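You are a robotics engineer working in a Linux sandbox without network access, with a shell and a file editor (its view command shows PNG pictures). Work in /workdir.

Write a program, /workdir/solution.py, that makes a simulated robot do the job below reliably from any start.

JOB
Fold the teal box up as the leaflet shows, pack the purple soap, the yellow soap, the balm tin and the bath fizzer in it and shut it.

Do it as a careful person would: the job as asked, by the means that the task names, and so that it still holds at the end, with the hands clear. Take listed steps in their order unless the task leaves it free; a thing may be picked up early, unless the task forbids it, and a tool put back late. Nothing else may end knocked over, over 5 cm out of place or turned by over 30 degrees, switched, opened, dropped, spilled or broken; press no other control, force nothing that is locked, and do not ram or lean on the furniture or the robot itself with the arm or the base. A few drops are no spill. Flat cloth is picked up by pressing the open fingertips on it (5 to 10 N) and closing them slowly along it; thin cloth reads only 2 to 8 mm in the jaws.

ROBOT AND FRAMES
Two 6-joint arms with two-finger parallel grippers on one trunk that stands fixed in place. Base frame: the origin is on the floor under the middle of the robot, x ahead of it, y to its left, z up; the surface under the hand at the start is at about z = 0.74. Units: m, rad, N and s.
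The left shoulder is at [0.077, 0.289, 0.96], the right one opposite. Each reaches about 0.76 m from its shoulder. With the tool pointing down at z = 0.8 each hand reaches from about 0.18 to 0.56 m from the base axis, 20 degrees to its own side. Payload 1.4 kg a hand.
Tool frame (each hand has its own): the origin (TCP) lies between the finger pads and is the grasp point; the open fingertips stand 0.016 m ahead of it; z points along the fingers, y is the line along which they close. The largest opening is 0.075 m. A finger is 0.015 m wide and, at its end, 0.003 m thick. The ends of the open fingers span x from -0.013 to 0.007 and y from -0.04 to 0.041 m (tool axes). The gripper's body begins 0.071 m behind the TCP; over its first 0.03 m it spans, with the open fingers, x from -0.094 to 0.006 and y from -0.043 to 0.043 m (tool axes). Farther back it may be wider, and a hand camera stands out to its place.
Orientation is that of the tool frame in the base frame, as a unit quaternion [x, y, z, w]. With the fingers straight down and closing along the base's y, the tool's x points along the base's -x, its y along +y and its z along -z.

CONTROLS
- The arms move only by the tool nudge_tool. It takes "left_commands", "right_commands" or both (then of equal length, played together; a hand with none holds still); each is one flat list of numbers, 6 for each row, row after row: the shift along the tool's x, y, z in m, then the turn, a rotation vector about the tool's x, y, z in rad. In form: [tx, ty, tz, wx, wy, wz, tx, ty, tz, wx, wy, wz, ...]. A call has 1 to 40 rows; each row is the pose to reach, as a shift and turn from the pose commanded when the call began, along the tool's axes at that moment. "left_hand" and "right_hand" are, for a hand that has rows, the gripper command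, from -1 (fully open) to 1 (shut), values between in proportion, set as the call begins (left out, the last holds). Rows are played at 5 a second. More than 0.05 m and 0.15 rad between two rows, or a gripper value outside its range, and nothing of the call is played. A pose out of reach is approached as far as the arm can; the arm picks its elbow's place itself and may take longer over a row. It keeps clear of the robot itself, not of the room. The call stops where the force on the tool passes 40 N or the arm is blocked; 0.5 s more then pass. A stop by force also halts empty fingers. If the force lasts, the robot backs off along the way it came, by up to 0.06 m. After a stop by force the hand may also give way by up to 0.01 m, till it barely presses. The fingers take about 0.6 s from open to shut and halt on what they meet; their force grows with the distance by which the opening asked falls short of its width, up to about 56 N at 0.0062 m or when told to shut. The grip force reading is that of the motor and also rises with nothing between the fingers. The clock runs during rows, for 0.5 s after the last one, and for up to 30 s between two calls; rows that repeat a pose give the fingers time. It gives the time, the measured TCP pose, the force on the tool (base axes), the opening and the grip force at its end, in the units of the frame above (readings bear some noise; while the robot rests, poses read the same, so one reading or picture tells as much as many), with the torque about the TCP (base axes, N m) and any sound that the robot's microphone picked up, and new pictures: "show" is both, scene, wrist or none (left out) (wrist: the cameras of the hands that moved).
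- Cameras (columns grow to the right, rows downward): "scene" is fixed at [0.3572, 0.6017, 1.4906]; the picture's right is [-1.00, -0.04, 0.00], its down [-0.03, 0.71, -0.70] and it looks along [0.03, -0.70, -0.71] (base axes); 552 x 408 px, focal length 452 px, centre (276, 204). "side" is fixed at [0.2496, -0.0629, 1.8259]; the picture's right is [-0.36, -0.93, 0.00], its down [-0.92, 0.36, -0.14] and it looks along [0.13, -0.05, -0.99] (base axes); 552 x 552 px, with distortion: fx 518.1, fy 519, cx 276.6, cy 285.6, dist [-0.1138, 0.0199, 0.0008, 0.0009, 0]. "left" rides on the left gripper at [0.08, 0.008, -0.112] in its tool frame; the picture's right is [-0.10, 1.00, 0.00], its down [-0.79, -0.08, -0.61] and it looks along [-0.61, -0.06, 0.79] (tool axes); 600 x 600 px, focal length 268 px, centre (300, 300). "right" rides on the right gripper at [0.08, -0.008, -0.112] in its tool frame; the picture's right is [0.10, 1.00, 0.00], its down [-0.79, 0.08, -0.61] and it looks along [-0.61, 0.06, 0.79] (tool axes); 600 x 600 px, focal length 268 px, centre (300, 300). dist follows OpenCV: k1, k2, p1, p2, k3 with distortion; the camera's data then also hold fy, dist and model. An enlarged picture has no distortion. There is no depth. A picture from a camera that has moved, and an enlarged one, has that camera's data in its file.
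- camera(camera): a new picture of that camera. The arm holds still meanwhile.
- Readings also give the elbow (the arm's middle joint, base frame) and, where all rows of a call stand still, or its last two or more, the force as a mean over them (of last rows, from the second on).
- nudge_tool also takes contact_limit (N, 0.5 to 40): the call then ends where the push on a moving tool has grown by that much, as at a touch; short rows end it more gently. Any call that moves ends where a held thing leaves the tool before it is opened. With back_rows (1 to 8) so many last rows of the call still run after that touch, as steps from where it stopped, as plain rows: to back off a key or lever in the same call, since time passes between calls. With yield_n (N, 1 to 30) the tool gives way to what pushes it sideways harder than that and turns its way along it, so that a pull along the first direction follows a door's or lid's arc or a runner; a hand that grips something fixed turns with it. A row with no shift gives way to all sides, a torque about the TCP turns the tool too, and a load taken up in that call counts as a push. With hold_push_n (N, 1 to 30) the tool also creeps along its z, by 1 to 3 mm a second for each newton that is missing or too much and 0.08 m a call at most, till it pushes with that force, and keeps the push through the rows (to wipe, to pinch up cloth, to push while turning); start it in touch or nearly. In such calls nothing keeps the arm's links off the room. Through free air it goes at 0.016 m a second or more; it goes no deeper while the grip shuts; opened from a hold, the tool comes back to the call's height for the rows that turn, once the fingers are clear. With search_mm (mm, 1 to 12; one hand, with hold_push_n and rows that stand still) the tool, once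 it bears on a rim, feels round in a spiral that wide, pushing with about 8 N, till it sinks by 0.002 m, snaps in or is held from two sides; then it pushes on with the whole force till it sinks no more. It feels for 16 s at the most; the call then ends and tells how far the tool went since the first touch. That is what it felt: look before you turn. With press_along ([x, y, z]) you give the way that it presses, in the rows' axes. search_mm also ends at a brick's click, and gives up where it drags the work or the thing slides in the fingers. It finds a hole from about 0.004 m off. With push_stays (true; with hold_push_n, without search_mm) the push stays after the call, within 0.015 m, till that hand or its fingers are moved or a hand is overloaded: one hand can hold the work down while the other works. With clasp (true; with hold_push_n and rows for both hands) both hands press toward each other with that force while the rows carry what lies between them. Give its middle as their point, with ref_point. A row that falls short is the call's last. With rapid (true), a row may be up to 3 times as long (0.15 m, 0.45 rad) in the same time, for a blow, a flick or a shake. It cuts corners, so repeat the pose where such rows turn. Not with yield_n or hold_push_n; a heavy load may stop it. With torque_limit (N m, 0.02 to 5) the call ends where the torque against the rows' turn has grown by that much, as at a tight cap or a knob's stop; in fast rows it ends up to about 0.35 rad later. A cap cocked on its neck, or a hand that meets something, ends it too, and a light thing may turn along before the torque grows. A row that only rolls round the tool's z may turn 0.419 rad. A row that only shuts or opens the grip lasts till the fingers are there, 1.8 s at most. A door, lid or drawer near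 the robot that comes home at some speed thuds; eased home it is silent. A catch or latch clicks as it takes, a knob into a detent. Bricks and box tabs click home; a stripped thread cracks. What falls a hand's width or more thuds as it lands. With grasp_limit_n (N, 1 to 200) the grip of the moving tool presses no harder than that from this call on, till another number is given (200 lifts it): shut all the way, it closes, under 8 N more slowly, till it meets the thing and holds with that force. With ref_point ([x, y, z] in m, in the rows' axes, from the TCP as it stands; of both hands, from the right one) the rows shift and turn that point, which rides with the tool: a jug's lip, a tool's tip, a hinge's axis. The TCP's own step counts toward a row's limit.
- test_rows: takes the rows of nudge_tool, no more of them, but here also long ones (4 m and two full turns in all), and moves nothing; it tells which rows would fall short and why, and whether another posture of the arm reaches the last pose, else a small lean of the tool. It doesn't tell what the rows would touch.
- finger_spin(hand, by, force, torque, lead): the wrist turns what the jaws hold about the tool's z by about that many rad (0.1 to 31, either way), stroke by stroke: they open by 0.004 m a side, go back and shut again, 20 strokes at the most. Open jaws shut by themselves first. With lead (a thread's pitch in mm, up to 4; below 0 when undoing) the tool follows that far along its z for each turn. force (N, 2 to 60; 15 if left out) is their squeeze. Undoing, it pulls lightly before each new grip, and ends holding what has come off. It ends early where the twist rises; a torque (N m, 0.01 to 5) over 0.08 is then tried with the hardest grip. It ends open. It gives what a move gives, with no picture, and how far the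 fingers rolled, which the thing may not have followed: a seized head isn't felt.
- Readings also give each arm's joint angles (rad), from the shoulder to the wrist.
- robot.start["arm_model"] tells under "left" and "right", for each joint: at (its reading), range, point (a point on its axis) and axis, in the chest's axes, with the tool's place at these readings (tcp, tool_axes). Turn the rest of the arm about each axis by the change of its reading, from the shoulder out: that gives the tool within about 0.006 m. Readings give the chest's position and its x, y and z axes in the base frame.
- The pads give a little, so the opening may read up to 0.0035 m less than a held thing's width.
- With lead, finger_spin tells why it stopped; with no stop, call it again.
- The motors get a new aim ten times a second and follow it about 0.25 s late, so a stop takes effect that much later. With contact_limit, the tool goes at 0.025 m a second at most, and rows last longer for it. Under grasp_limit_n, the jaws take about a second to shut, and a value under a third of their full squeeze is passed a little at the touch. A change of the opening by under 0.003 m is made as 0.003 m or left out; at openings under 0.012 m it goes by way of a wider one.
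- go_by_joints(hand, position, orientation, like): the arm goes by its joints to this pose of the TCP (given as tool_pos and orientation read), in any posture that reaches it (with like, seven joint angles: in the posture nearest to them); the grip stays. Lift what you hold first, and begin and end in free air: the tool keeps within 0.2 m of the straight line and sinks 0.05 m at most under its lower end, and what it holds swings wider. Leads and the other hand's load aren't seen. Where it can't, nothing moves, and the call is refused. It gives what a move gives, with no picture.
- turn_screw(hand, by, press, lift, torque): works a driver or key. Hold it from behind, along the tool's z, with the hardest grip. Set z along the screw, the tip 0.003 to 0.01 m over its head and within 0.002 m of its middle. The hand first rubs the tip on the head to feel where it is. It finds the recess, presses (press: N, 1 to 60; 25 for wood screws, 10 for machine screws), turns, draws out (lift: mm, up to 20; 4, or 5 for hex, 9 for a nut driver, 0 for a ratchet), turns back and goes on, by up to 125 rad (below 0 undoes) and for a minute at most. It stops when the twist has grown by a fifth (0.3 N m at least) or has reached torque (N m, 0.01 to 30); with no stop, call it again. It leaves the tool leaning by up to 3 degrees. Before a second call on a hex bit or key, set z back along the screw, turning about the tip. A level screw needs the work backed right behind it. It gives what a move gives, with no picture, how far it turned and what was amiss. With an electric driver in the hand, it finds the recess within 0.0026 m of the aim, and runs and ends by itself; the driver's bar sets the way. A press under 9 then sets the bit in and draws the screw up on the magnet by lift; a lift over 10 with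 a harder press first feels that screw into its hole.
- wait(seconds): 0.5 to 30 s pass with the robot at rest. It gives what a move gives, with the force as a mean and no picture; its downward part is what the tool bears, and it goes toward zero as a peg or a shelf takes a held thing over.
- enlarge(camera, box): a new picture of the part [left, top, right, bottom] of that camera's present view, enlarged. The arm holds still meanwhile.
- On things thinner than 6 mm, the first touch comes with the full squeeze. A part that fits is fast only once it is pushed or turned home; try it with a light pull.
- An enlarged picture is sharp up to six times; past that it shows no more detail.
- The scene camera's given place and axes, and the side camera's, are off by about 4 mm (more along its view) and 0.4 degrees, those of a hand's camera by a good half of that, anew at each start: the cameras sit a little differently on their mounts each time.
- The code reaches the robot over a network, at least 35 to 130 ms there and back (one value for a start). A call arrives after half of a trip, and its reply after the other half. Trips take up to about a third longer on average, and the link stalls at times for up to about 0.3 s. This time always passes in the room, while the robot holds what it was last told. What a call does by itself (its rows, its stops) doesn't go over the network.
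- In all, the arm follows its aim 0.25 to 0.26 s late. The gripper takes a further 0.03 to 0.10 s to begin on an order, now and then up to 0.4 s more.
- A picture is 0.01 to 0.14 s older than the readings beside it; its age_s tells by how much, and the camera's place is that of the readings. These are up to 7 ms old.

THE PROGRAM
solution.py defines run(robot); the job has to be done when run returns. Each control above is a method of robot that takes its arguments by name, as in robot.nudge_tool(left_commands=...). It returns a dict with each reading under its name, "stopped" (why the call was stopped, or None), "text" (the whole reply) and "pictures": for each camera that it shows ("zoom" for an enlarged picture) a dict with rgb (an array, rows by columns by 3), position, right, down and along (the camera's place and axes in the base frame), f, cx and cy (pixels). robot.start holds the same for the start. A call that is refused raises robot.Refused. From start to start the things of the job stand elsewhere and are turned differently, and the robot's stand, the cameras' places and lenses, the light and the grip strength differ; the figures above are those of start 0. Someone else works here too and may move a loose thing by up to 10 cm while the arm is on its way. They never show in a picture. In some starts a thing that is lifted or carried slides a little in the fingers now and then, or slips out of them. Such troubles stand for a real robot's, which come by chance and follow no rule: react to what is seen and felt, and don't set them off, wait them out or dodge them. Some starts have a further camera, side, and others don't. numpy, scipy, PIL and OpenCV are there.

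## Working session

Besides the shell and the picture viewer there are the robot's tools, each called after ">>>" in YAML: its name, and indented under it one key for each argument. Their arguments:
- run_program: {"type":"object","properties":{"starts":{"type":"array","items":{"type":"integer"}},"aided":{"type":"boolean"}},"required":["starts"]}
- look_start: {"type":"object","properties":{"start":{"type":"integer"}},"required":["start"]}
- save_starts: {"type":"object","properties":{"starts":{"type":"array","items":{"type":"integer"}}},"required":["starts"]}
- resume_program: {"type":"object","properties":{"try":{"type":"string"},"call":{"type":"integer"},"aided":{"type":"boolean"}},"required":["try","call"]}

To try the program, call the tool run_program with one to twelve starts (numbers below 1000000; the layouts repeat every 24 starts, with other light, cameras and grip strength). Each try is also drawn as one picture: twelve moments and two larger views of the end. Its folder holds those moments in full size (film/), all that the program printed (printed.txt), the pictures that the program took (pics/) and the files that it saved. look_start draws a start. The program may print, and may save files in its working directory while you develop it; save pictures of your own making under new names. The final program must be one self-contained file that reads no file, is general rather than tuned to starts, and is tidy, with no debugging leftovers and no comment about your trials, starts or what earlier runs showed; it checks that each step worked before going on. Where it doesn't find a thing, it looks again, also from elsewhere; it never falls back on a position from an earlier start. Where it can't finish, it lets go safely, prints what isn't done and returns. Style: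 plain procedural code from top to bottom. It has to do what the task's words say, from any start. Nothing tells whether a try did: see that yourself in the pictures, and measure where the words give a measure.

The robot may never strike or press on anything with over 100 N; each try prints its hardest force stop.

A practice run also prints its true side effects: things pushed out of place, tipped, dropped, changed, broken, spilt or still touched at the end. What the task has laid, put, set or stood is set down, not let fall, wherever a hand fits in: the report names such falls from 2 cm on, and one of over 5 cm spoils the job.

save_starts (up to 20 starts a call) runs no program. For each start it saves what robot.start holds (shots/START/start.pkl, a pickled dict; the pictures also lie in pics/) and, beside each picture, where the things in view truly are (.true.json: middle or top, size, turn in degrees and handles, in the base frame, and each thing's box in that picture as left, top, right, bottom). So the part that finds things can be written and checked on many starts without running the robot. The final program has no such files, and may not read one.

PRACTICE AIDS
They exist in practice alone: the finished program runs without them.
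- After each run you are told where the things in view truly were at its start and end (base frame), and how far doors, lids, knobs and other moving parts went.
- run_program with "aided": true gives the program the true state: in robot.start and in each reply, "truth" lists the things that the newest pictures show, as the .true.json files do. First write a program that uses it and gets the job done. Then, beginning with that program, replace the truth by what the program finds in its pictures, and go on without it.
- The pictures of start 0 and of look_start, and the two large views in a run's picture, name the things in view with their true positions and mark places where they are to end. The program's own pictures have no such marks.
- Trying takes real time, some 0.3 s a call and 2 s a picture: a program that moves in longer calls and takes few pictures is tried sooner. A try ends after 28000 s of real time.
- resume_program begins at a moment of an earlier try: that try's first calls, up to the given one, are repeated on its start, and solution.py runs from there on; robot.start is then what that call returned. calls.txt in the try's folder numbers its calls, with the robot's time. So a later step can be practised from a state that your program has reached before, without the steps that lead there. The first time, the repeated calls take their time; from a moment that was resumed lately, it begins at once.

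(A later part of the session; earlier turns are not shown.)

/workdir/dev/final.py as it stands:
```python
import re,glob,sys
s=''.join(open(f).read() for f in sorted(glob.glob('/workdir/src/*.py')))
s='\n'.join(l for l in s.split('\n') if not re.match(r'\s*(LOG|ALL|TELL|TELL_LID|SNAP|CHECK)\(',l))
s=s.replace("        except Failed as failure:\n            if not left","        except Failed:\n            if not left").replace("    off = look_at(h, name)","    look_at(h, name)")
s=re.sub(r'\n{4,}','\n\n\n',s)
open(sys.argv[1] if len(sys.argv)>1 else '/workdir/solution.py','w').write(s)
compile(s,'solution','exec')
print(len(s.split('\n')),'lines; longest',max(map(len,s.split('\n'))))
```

```bash
cd /workdir && sed -n 420,900p /tmp/final.py
```

```text
    normal = np.c_[t[:, 1], -t[:, 0]] / (np.linalg.norm(t, axis=1, keepdims=True) + 1e-12)
    mask = silhouette(view, C, poses)
    size = np.array(mask.shape[::-1])

    def covered(distance):
        q = np.clip(uv + distance * normal, 0, size - 1).astype(int)
        return mask[q[:, 1], q[:, 0]] > 0

    normal[covered(2) & ~covered(-2)] *= -1
    keep = covered(-2) & ~covered(2) & ~covered(5) & ~covered(8) & (uv > 4).all(1) & (uv < size - 4).all(1)
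    keep &= ((points - C[:3, 3]) @ C[:3, 2] > 0.03) & (((project(view, C, twins) - uv) * normal).sum(1) <= 0)
    which, local, uv, normal = which[keep], local[keep], uv[keep], normal[keep]
    if not keep.any():
        return which, local, uv, normal
    s = np.arange(-reach - 9, reach + 5)
    line = uv[:, None] + s[None, :, None] * normal[:, None]
    teal, clear, red = (lookup(image, line) for image in (view.teal, view.clear, view.red))
    k = np.arange(9, len(s) - 4)
    good = (np.max([teal[:, k - d] for d in (2, 3, 5, 7, 9)], 0) > 0.1) & (clear[:, k - 3] < 0.5)
    good &= (clear[:, k + 3] > 0.5) & (clear[:, k + 4] > 0.5)
    rise = np.pad(red[:, 2:] - red[:, :-2], ((0, 0), (1, 1)))
    score = good * rise[:, k] * np.exp(-0.5 * (s[k] / (reach + 1)) ** 2)
    row, best = np.arange(len(uv)), k[score.argmax(1)]
    a, b, c = rise[row, best - 1], rise[row, best], rise[row, best + 1]
    offset = s[best] + np.clip(0.5 * (a - c) / np.minimum(a - 2 * b + c, -1e-3), -1, 1)
    found = score.max(1) > 5
    return which[found], local[found], (uv + offset[:, None] * normal)[found], normal[found]


def pose_stack(state, hinges):
    folds = {**S.folds, **dict(zip(hinges, np.degrees(state[3:])))}
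    return panel_poses(state[:3], folds)


def fit(views, hinges=(), spread=(0.01, 0.01, 0.06), calibrate=None, reaches=(20, 14, 9, 6, 4, 3)):
    """Fit the box's place, the given hinges and, if a prior is given, the arms' calibration to the outline."""
    n = 3 + len(hinges)
    x = np.concatenate([S.place, np.radians([S.folds[k] for k in hinges]), *S.calibration.values(),
                        np.zeros(6 * len(views))])
    sigma = np.concatenate([spread, np.full(len(hinges), 0.15), *[calibrate or [1e-7] * 15] * 2,
                            ([0.0012] * 3 + [0.004] * 3) * len(views)])
    start = x.copy()
    for view in views:
        view.error = np.zeros(6)
    for reach in reaches:
        poses = pose_stack(x[:n], hinges)
        edges = [find_edges(view, camera_pose(view), poses, reach) for view in views]
        for _ in range(2):
            stacks = [np.array(list(pose_stack(x[:n] + d, hinges).values())) for d in [0, *1e-5 * np.eye(n)]]
            H, g = np.diag(sigma ** -2.0), (x - start) / sigma ** 2
            for i, (view, (which, local, uv, normal)) in enumerate(zip(views, edges)):
                C = camera_pose(view)
                points = [np.einsum('nij,nj->ni', A[which, :3, :3], local) + A[which, :3, 3] for A in stacks]
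                cameras = [nudged(C, d) for d in 1e-5 * np.eye(6)]
                columns = [*range(n), *range(n + 30 + 6 * i, n + 36 + 6 * i)]
                if calibrate:
                    cameras += [camera_pose(view, S.calibration[view.hand] + d) for d in 1e-5 * np.eye(15)]
                    columns += list(n + 15 * HANDS.index(view.hand) + np.arange(15))
                seen = [project(view, C, p) for p in points] + [project(view, D, points[0]) for D in cameras]
                misses = ((np.array(seen) - uv) * normal).sum(2)
                J, scale = (misses[1:] - misses[0]).T / 1e-5, max(0.7, reach / 4)
                weight = 1 / (scale ** 2 + misses[0] ** 2)
                H[np.ix_(columns, columns)] += J.T @ (J * weight[:, None])
                g[columns] += J.T @ (weight * misses[0])
                view.matches = int(np.sum(np.abs(misses[0]) < 1))
            x = x - np.linalg.solve(H, g)
            S.calibration = {h: x[n + 15 * i:n + 15 * i + 15] for i, h in enumerate(HANDS)}
            for i, view in enumerate(views):
                view.error = x[n + 30 + 6 * i:n + 36 + 6 * i]
    S.place = x[:3]
    S.folds.update(zip(hinges, np.degrees(x[3:n])))


def agreement(views):
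    """The share of the model's silhouette, as far as it isn't hidden, in which card is seen."""
    poses = panel_poses(S.place, S.folds)
    inside = [cv2.erode(silhouette(v, camera_pose(v), poses), np.ones((11, 11), np.uint8)) > 0 for v in views]
    votes = np.concatenate([cv2.medianBlur(np.uint8(v.vote + 1), 15)[mask] - 1.0 for v, mask in zip(views, inside)])
    return np.sum(votes > 0) / (np.sum(votes != 0) + 1)


def search_place(views, reach, swing):
    """Coarse search for the box's place round the one last known."""
    poses = panel_poses((0, 0, 0), S.folds)
    points = np.concatenate([apply(poses[n], PANELS[n].face) for n in PANELS])
    for step in (0.02, 0.006):
        shifts = np.mgrid[-reach:reach + 1e-6:step, -reach:reach + 1e-6:step].reshape(2, -1).T + S.place[:2]
        best = []
        for yaw in S.place[2] + np.arange(-swing, swing + 1e-6, 5 * step):
            trial = points @ turn([0, 0, yaw]).T + np.c_[shifts, np.zeros(len(shifts))][:, None]
            score = sum(lookup(v.vote, project(v, camera_pose(v), trial)).sum(1) for v in views)
            best.append((score.max(), *shifts[score.argmax()], yaw))
        S.place = np.array(max(best)[1:])
        reach, swing = 0.024, 0.12


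def cover(views, folds):
    """The pixels of card, less those of background, within the silhouette of the box folded like this."""
    poses = panel_poses(S.place, folds)
    return sum(np.sum(v.vote[silhouette(v, camera_pose(v), poses) > 0]) for v in views)


def search_folds(views, hinges):
    """Coarse search for the angles of these hinges, leaning to the expected ones."""
    expected = dict(S.folds)
    for name in list(hinges) * min(2, len(hinges)):
        S.folds[name] = max([expected[name], *range(0, 121, 6)],
                            key=lambda angle: cover(views, {**S.folds, name: angle}) - 1.5 * abs(angle - expected[name]))


def mask_things(view):
    """Take the things to pack and the inside of the tray out of a view, so that they aren't mistaken for the table."""
    shapes = [(THINGS[name].flat * [1.3, 1.4, 1]) @ turn([0, 0, yaw]).T + [x, y, TABLE]
              for name, (x, y, yaw) in S.things.items()]
    if S.folds['inner'] > 45:
        shapes.append(apply(box_frame(), outline(0.14, 0.17, 0.005, (0.022,))))
    inverse = np.linalg.inv(camera_pose(view))
    for points in shapes:
        d = in_front(apply(inverse, np.r_[points, points - [0, 0, 0.02]]))
        if len(d) > 2:
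            hull = cv2.convexHull(np.int32(d[:, :2] / d[:, 2:] * view.f + view.centre))
            cv2.fillConvexPoly(view.clear, hull, 0)
    view.vote = np.float32(view.teal > 0.1) - view.clear


def locate(views, hinges=()):
    """Update the box's place and these hinges from the views; False if the model doesn't match them."""
    place, folds = S.place, dict(S.folds)
    for view in views:
        mask_things(view)
    for reach, swing in ((0, 0), (0.06, 0.3), (0.16, 0.8)):
        S.place, S.folds = place, dict(folds)
        if reach:
            search_place(views, reach, swing)
        fit(views, reaches=(20, 14, 9))
        search_folds(views, hinges)
        fit(views, hinges, reaches=(14, 9, 6, 4, 3))
        if agreement(views) > 0.95 and sum(v.matches for v in views) > 60:
            return True
    S.place, S.folds = place, folds
    return False


def mount_error(views):
    """How far the camera is from its given place on the hand, judged by where it shows the open fingertips."""
    view = views[0]
    finger = np.mean([v.vote != 0 for v in views], 0) < 0.4
    tips = []
    for u, v in project(view, view.mount, np.array([[0.006, 0.039, 0.016], [0.006, -0.039, 0.016]])).astype(int):
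        rows, columns = np.nonzero(finger[v - 12:v + 25, u - 15:u + 15])
        if len(rows) < 60:
            return np.zeros(3)
        tips.append([u - 14.5 + np.average(columns, weights=np.clip(rows[30] + 1 - rows, 0, None)),
                     v - 11.5 + rows[:30].mean()])
    rays = np.c_[(tips - view.centre) / view.f, [1, 1]] @ view.mount[:3, :3].T
    rays /= rays[:, 2:]
    seen = view.mount[:3, 3] + rays.mean(0) * 0.078 / (rays[0, 1] - rays[1, 1])
    return np.clip([0.0046, -0.0002, 0.0113] - seen, -0.007, 0.007)


def calibrate(views):
    """Find the flat blank and, with it as the target, each arm's joint, base and camera errors."""
    S.place, S.folds = np.array([0.4, 0.0, 0.0]), {name: 0.0 for name in PANELS}
    S.calibration = {h: np.zeros(15) for h in HANDS}
    for h in HANDS:
        S.calibration[h][9:12] = mount_error([v for v in views if v.hand == h])
    search_place(views[:4], 0.2, 1.2)
    prior = [0.03] * 6 + [0.006] * 3 + [0.001] * 3 + [0.004] * 3
    fit(views, spread=(0.03, 0.03, 0.2), calibrate=prior, reaches=(45, 35, 25, 18, 12, 8, 5, 4, 3))
    return all(agreement([v]) > 0.9 for v in views) and np.median([v.matches for v in views]) > 60


# ---------------------------------------------------------------- the things to pack, in pictures

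def outline(length, width, radius, heights):
    """Points round a thing with rounded corners, at these heights above its foot."""
    points = []
    for angle in np.arange(7.5, 360, 15):
        way = np.array(cos_sin(angle))
        points += [[*(np.sign(way) * [length / 2 - radius, width / 2 - radius] + radius * way), z] for z in heights]
    return np.array(points)


SOAP = SimpleNamespace(width=0.042, long=True, flat=outline(0.0635, 0.0395, 0.004, (0.002, 0.021)))
SOAP_ON_EDGE = outline(0.0635, 0.02, 0.003, (0.002, 0.04))
THINGS = {'purple soap': SOAP, 'yellow soap': SOAP,
          'balm tin': SimpleNamespace(width=0.043, long=False, flat=outline(0.043, 0.043, 0.0215, (0.02,))),
          'bath fizzer': SimpleNamespace(width=0.046, long=False, flat=outline(0.045, 0.045, 0.0225, (0.002, 0.023)))}
WAYS = np.array(cos_sin(np.arange(0, 360, 15)))


def colour_masks(view):
    """Where each thing's colour is in a view, and where there is bare table or card."""
    logs = np.log(view.rgb + 4)
    red, blue = logs[..., 0] - logs[..., 1], logs[..., 2] - logs[..., 1]
    green = view.rgb[..., 1]
    wood = (red > 0.1) & (red < 0.33) & (blue < -0.28) & (blue > -0.65) & (green > 30)
    card = view.teal > 0.08
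    light = np.float32(wood * green + card * 1.3 * green)
    light = (cv2.blur(light, (91, 91)) + 1) / (cv2.blur(np.float32(wood | card), (91, 91)) + 0.01)
    return {'purple soap': (blue > 0.1) & (red > 0.08),
            'yellow soap': (blue < -0.78) & (green > 0.5 * light),
            'balm tin': (blue > -0.27) & (np.abs(red - 0.04) < 0.13) & (green > light),
            'bath fizzer': (red > 0.25) & (blue > -0.22) & (blue < 0.1) & (green > 0.4 * light),
            'wood': wood, 'ground': wood | card}


def on_level(view, C, uv, z):
    """The point at this height that a pixel shows."""
    ray = C[:3, :3] @ [*(uv - view.centre) / view.f, 1]
    return C[:3, 3] + ray * (z - C[2, 3]) / min(ray[2], -0.01)


def fit_shape(view, C, shape, hull):
    """The place (x, y, yaw) at which the shape has this outline in the view, the misfit and a pixel's size there."""
    start = on_level(view, C, hull.mean(0), TABLE + 0.015)
    scale = (start - C[:3, 3]) @ C[:3, 2] / view.f
    target = (hull @ WAYS).max(0)

    def misses(x):
        points = shape @ turn([0, 0, x[2]]).T + [x[0], x[1], TABLE]
        return scale * ((project(view, C, points) @ WAYS).max(0) - target)

    x = min(([*start[:2], yaw] for yaw in np.arange(0, 3.1, 0.26)), key=lambda x: np.std(misses(x)))
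    for _ in range(4):
        J = np.array([(misses(x + d) - misses(x)) / 1e-4 for d in 1e-4 * np.eye(3)]).T
        x = x - np.linalg.solve(J.T @ J + 1e-5 * np.eye(3), J.T @ misses(x))
    return x, np.sqrt(np.mean(misses(x) ** 2)), scale


def spot_things(views):
    """The best sighting of each thing that lies in full view on the table or the card."""
    best = {}
    for view in views:
        C, masks = camera_pose(view), colour_masks(view)
        for name in THINGS:
            mask = cv2.morphologyEx(np.uint8(masks[name]), cv2.MORPH_CLOSE, np.ones((5, 5), np.uint8))
            for contour in cv2.findContours(mask, cv2.RETR_EXTERNAL, cv2.CHAIN_APPROX_SIMPLE)[0]:
                hull = cv2.convexHull(contour)
                if not 100 < cv2.contourArea(hull) < 30000 or hull.min() < 2 or hull.max() > len(mask) - 3:
                    continue
                hull = hull[:, 0] + 0.5
                for shape in [THINGS[name].flat] + [SOAP_ON_EDGE] * THINGS[name].long:
                    place, misfit, scale = fit_shape(view, C, shape, hull)
                    ring = hull[(hull @ WAYS).argmax(0)] + WAYS.T * 0.007 / scale
                    free = lookup(np.float32(masks['ground']), ring[None]).mean()
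                    doubt = misfit + 2 * scale + 0.008 * (1 - free) + 0.001 * (shape is SOAP_ON_EDGE)
                    if misfit < 0.0023 and free > 0.75 and 0.1 < place[0] < 0.8 and doubt < best.get(name, [1])[0]:
                        best[name] = doubt, place
                        S.on_edge[name] = shape is SOAP_ON_EDGE
    return {name: place for name, (_, place) in best.items()}


# ---------------------------------------------------------------- looking round and backing off

OPEN, SHUT = 0.075, 0.0


def own_side(h, M):
    """A pose given for the left hand, mirrored if the hand is the right one."""
    flip = np.diag([1.0, SIGN[h], 1.0, 1.0])
    return flip @ M @ flip


def home(h):
    return own_side(h, pose(DOWN, [0.30, 0.14, 0.95]))


def aside(h):
    return own_side(h, pose(DOWN, [0.30, 0.25, 0.95]))


def go_home(hands=HANDS):
    move({h: home(h) for h in hands}, {h: OPEN for h in hands}, by_joints=True, grasp_limit_n=200)
    for h in S.adrift & set(hands):
        regain(h)


def rise(hands, height):
    """Lift the fingertips straight up to a height above the table."""
    move({h: shifted(aimed(h), [0, 0, max(0.0, TABLE + height - apply(aimed(h), TIP)[2])]) for h in hands})


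def back_off():
    """Let go of whatever is held and take both hands up and home."""
    for _ in range(3):
        try:
            relax(*HANDS)
            move({}, {h: min(OPEN, jaws(h) + 0.014) for h in HANDS}, linger=2, grasp_limit_n=200)
            rise(HANDS, 0.1)
            return go_home()
        except Failed:
            pass


def persist(step, *args, tries=4):
    """Do a step; where it fails, back off and try again."""
    for left in range(tries - 1, -1, -1):
        try:
            return step(*args)
        except Failed:
            if not left:
                raise
            back_off()


def views_from(R, place):
    """Pictures from both hands, the left one at this pose and the right one opposite."""
    move({h: own_side(h, pose(R, place)) for h in HANDS}, {h: OPEN for h in HANDS}, by_joints=True, linger=1)
    return take_views()


def find_blank():
    """Look at the flat box in postures like those of the work, calibrate on it and note the things in view."""
    S.balance = {}
    views = [view for R, place in (
        (DOWN, (0.30, 0.14, 0.95)), (DOWN, (0.27, 0.13, 0.86)), (DOWN, (0.42, 0.13, 0.86)),
        (Rz(-90) @ DOWN, (0.38, 0.16, 0.86)), (Rx(-40) @ Rz(-90) @ DOWN, (0.40, 0.15, 0.86)),
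        (Rx(-45) @ DOWN, (0.36, 0.15, 0.84)), (Ry(-30) @ DOWN, (0.38, 0.13, 0.93)),
        (Rz(25) @ DOWN, (0.31, 0.14, 0.88))) for view in views_from(R, place)]
    if not calibrate(views):
        raise Failed('the flat box was not found')
    S.things = spot_things(views)


def find_box(*hinges):
    """Measure the box and these hinges from above, and from elsewhere if it isn't seen there."""
    for R, place in ((DOWN, (0.30, 0.14, 0.95)), (Rz(-50) @ DOWN, (0.33, 0.22, 0.95)),
                     (Ry(-25) @ DOWN, (0.34, 0.18, 0.97))):
        if locate(views_from(R, place), hinges):
            return
    raise Failed('the box was not found')


def look(h, *hinges):
    """Measure the box from where a hand hovers, and make sure that it still lies where the hand expects it."""
    place = S.place
    if not locate(take_views([h]), hinges):
        raise Failed('the box was lost from sight')
    if np.linalg.norm((S.place - place) * [1, 1, 0.15]) > 0.025:
        raise Failed('the box has been moved')


# ---------------------------------------------------------------- hands on the box

def spot(x, y, R):
    """A place on the flat card for the shut fingertips, with the hand's orientation, in the box frame."""
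    return pose(R, [x, y, HALF + 0.0015] - R @ TIP)


def pin(h, place, height=0.0, force=0.0):
    """The aim for a hand above such a place, or pressing on it."""
    return pressing(h, shifted(box_frame() @ place, [0, 0, height]), [0, 0, -force])


def hinge(name, along=0.0):
    """A crease's frame: x along it, y toward the flat flap's edge, z out of the inner face of its parent."""
    p = PANELS[name]
    axes = np.c_[p.axis, np.cross([0, 0, 1], p.axis), [0, 0, 1]]
    return panel_poses(S.place, S.folds)[p.parent] @ pose(axes, p.point + along * p.axis)


def at_hinge(h, F, camera, lean, place, outward=0.0, force=(0, 0)):
    """The aim for a hand that closes across the crease F, leans outward and has its camera toward `camera` degrees.

    The point this far outward from between the fingertips is put at `place`, (y, z) in F, and presses with `force`."""
    flip = 1 if F[:2, 0] @ cos_sin(camera) < 0 else -1
    R = Rx(-lean) @ Rz(90 - 90 * flip) @ DOWN
    point = TIP + [0, flip * outward, 0]
    return pressing(h, F @ pose(R, [0, *place] - R @ point), F[:3, :3] @ [0, *force], point)


def in_hinge(h, F, outward=0.0):
    """Where the point this far outward from between the fingertips is, as (y, z) in F."""
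    M = np.linalg.inv(F) @ where(h)
    return apply(M, TIP + [0, np.sign(M[1, 1]) * outward, 0])[1:]


def on_wall(h, name, along, camera, lean):
    """The fingers round a flap that stands up."""
    return at_hinge(h, hinge(name, along), camera, lean, polar(0.019, S.folds[name]))


def grip_wall(h, M, force):
    """Come down to this pose round a flap and grip it."""
    move({h: shifted(M, [0, 0, 0.06])}, {h: 0.034}, by_joints=True)
    move({h: M}, step=0.02)
    move({}, {h: SHUT}, linger=4, grasp_limit_n=force)
    if not 0.001 < jaws(h) < 0.014:
        raise Failed('the card is not between the fingers')


def let_go(h):
    move({}, {h: 0.034}, linger=1, grasp_limit_n=200)
    rise([h], 0.085)


# ---------------------------------------------------------------- placing the box

FLAT_PLACE = np.array([0.385, 0.065, 0.0])  # the front toward the robot
TURNED_PLACE = np.array([0.375, -0.055, np.pi / 2])  # the front to the right, the lid to the left
TURNED = Rz(-90)  # from the base's axes to those of the turned box
CAMERA, BODY = np.array([0.1, 0.0, -0.112]), np.array([-0.094, 0.0, -0.09])  # the hand's outermost points


def slide_blank(goal):
    """Press on the flat blank with both hands and slide it."""
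    start = S.place
    spots = {h: [0.04, 0, HALF + 0.001] + turn([0, 0, -start[2] / 2]) @ [0, 0.085 * SIGN[h], 0] for h in HANDS}

    def on_blank(h, place, height, force=0, drag=0):
        R = own_side(h, pose(Rx(-15) @ Rz(-30) @ DOWN, 0))[:3, :3]
        tip = apply(box_frame(place), spots[h] + [0, 0, height])
        return pressing(h, pose(R, tip - R @ TIP), drag * np.clip(felt(h), -4, 4) * [1, 1, 0] - [0, 0, force])

    move({h: on_blank(h, start, 0.06) for h in HANDS}, {h: SHUT for h in HANDS}, by_joints=True)
    move({h: [on_blank(h, start, 0.01), on_blank(h, start, 0), on_blank(h, start, 0, 5)] for h in HANDS}, step=0.012)
    for t in (0.15, 0.35, 0.55, 0.78, 1, 1):
        move({h: on_blank(h, start + (goal - start) * [t * t, t, t], 0, 5, 1) for h in HANDS}, step=0.012)
    move({h: [on_blank(h, goal, 0.002), on_blank(h, goal, 0.06)] for h in HANDS})
    S.place = goal


def drag_box(goal, walls):
    """Take the box by the handiest of these walls and drag it."""
    shifts = [box_frame(S.place + t * (goal - S.place)) @ np.linalg.inv(box_frame()) for t in np.linspace(0, 1, 7)]

    def ease(h, M):
        return min(reach_margin(h, M), reach_margin(h, shifted(M, [0, 0, 0.06])), 60 + 500 * SIGN[h] * M[1, 3],
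                   1000 * (apply(M, [CAMERA, BODY])[:, 0].min() - 0.17))

    grips = [(h, on_wall(h, name, 0, np.degrees(S.place[2]) + camera, lean)) for h in HANDS for name in walls
             for camera in ((90, 270) if name == 'front' else (0, 180)) for lean in (0, -8)]
    h, grip = max(grips, key=lambda g: min(ease(g[0], T @ g[1]) for T in shifts))
    move({OTHER[h]: aside(OTHER[h])}, by_joints=True)
    grip_wall(h, grip, 15)
    move({h: [T @ grip for T in shifts]}, step=0.02, linger=1)
    push_along(h, [shifts[-1] @ grip], 2)
    S.place = goal
    let_go(h)


def place_box(goal, slack, *hinges, about=0.0):
    """Measure the box and these hinges; bring it to the goal if it is off by more than the slack at x = `about`."""
    for _ in range(4):
        find_box(*hinges)
        off = apply(box_frame() - box_frame(goal), [about, 0, 0]) + [0, 0, 0.15 * (S.place - goal)[2]]
        if np.linalg.norm(off) < slack:
            return
        walls = [name for name in ('left side', 'right side') if S.folds[name] > 45]
        if walls:
            drag_box(goal, ['front'] if S.folds['inner'] > 80 else walls)
        else:
            slide_blank(goal)
    raise Failed('the box could not be brought into reach')


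# ---------------------------------------------------------------- folding a flap

def crease(name, width, along, camera):
    """Break the crease of a flap that lies flat.

    One fingertip holds the card down inside the crease. The other is squeezed on the flap's edge and rolls it up,
    briskly, because it creeps off so thin an edge."""
    def astride(gap, roll, height=0.0, force=(0, 0), share=0.0):
        span = gap + 0.004
        place = [width - 0.068, HALF + height] + share * polar(span, roll)
        return at_hinge(h, hinge(name, along), camera, -roll, place, (share - 0.5) * span, force)

    h = 'left'
    move({'right': aside('right'), h: pose(Rz(camera - 180) @ DOWN, (0.36, 0.14, 0.91))}, by_joints=True)
    move({h: astride(OPEN, -2, 0.06)}, by_joints=True)
    look(h)
    move({h: astride(OPEN, -2, 0.008)}, step=0.02)
    settle({h: astride(OPEN, -2, 0.008)})
    move({h: [astride(OPEN, -2, 0, (0, -n), 0.5) for n in (0, 8, 22)]}, step=0.01, linger=1)
    move({h: astride(0.066, -2, 0, (0, -22), 0.5)}, {h: 0.035}, linger=4, grasp_limit_n=16)
    move({h: [astride(jaws(h) - 0.005 * t, 620 * width * t - 2, 0, (-7, -25)) for t in (0.25, 0.5, 0.75, 1)]}, step=0.047)
    move({h: astride(0.064, 10, 0, (0, -8))}, step=0.014)
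    move({h: astride(0.07, 2, 0.002)}, {h: OPEN}, step=0.012, grasp_limit_n=200)
    move({h: astride(OPEN, -2, 0.06)})
```

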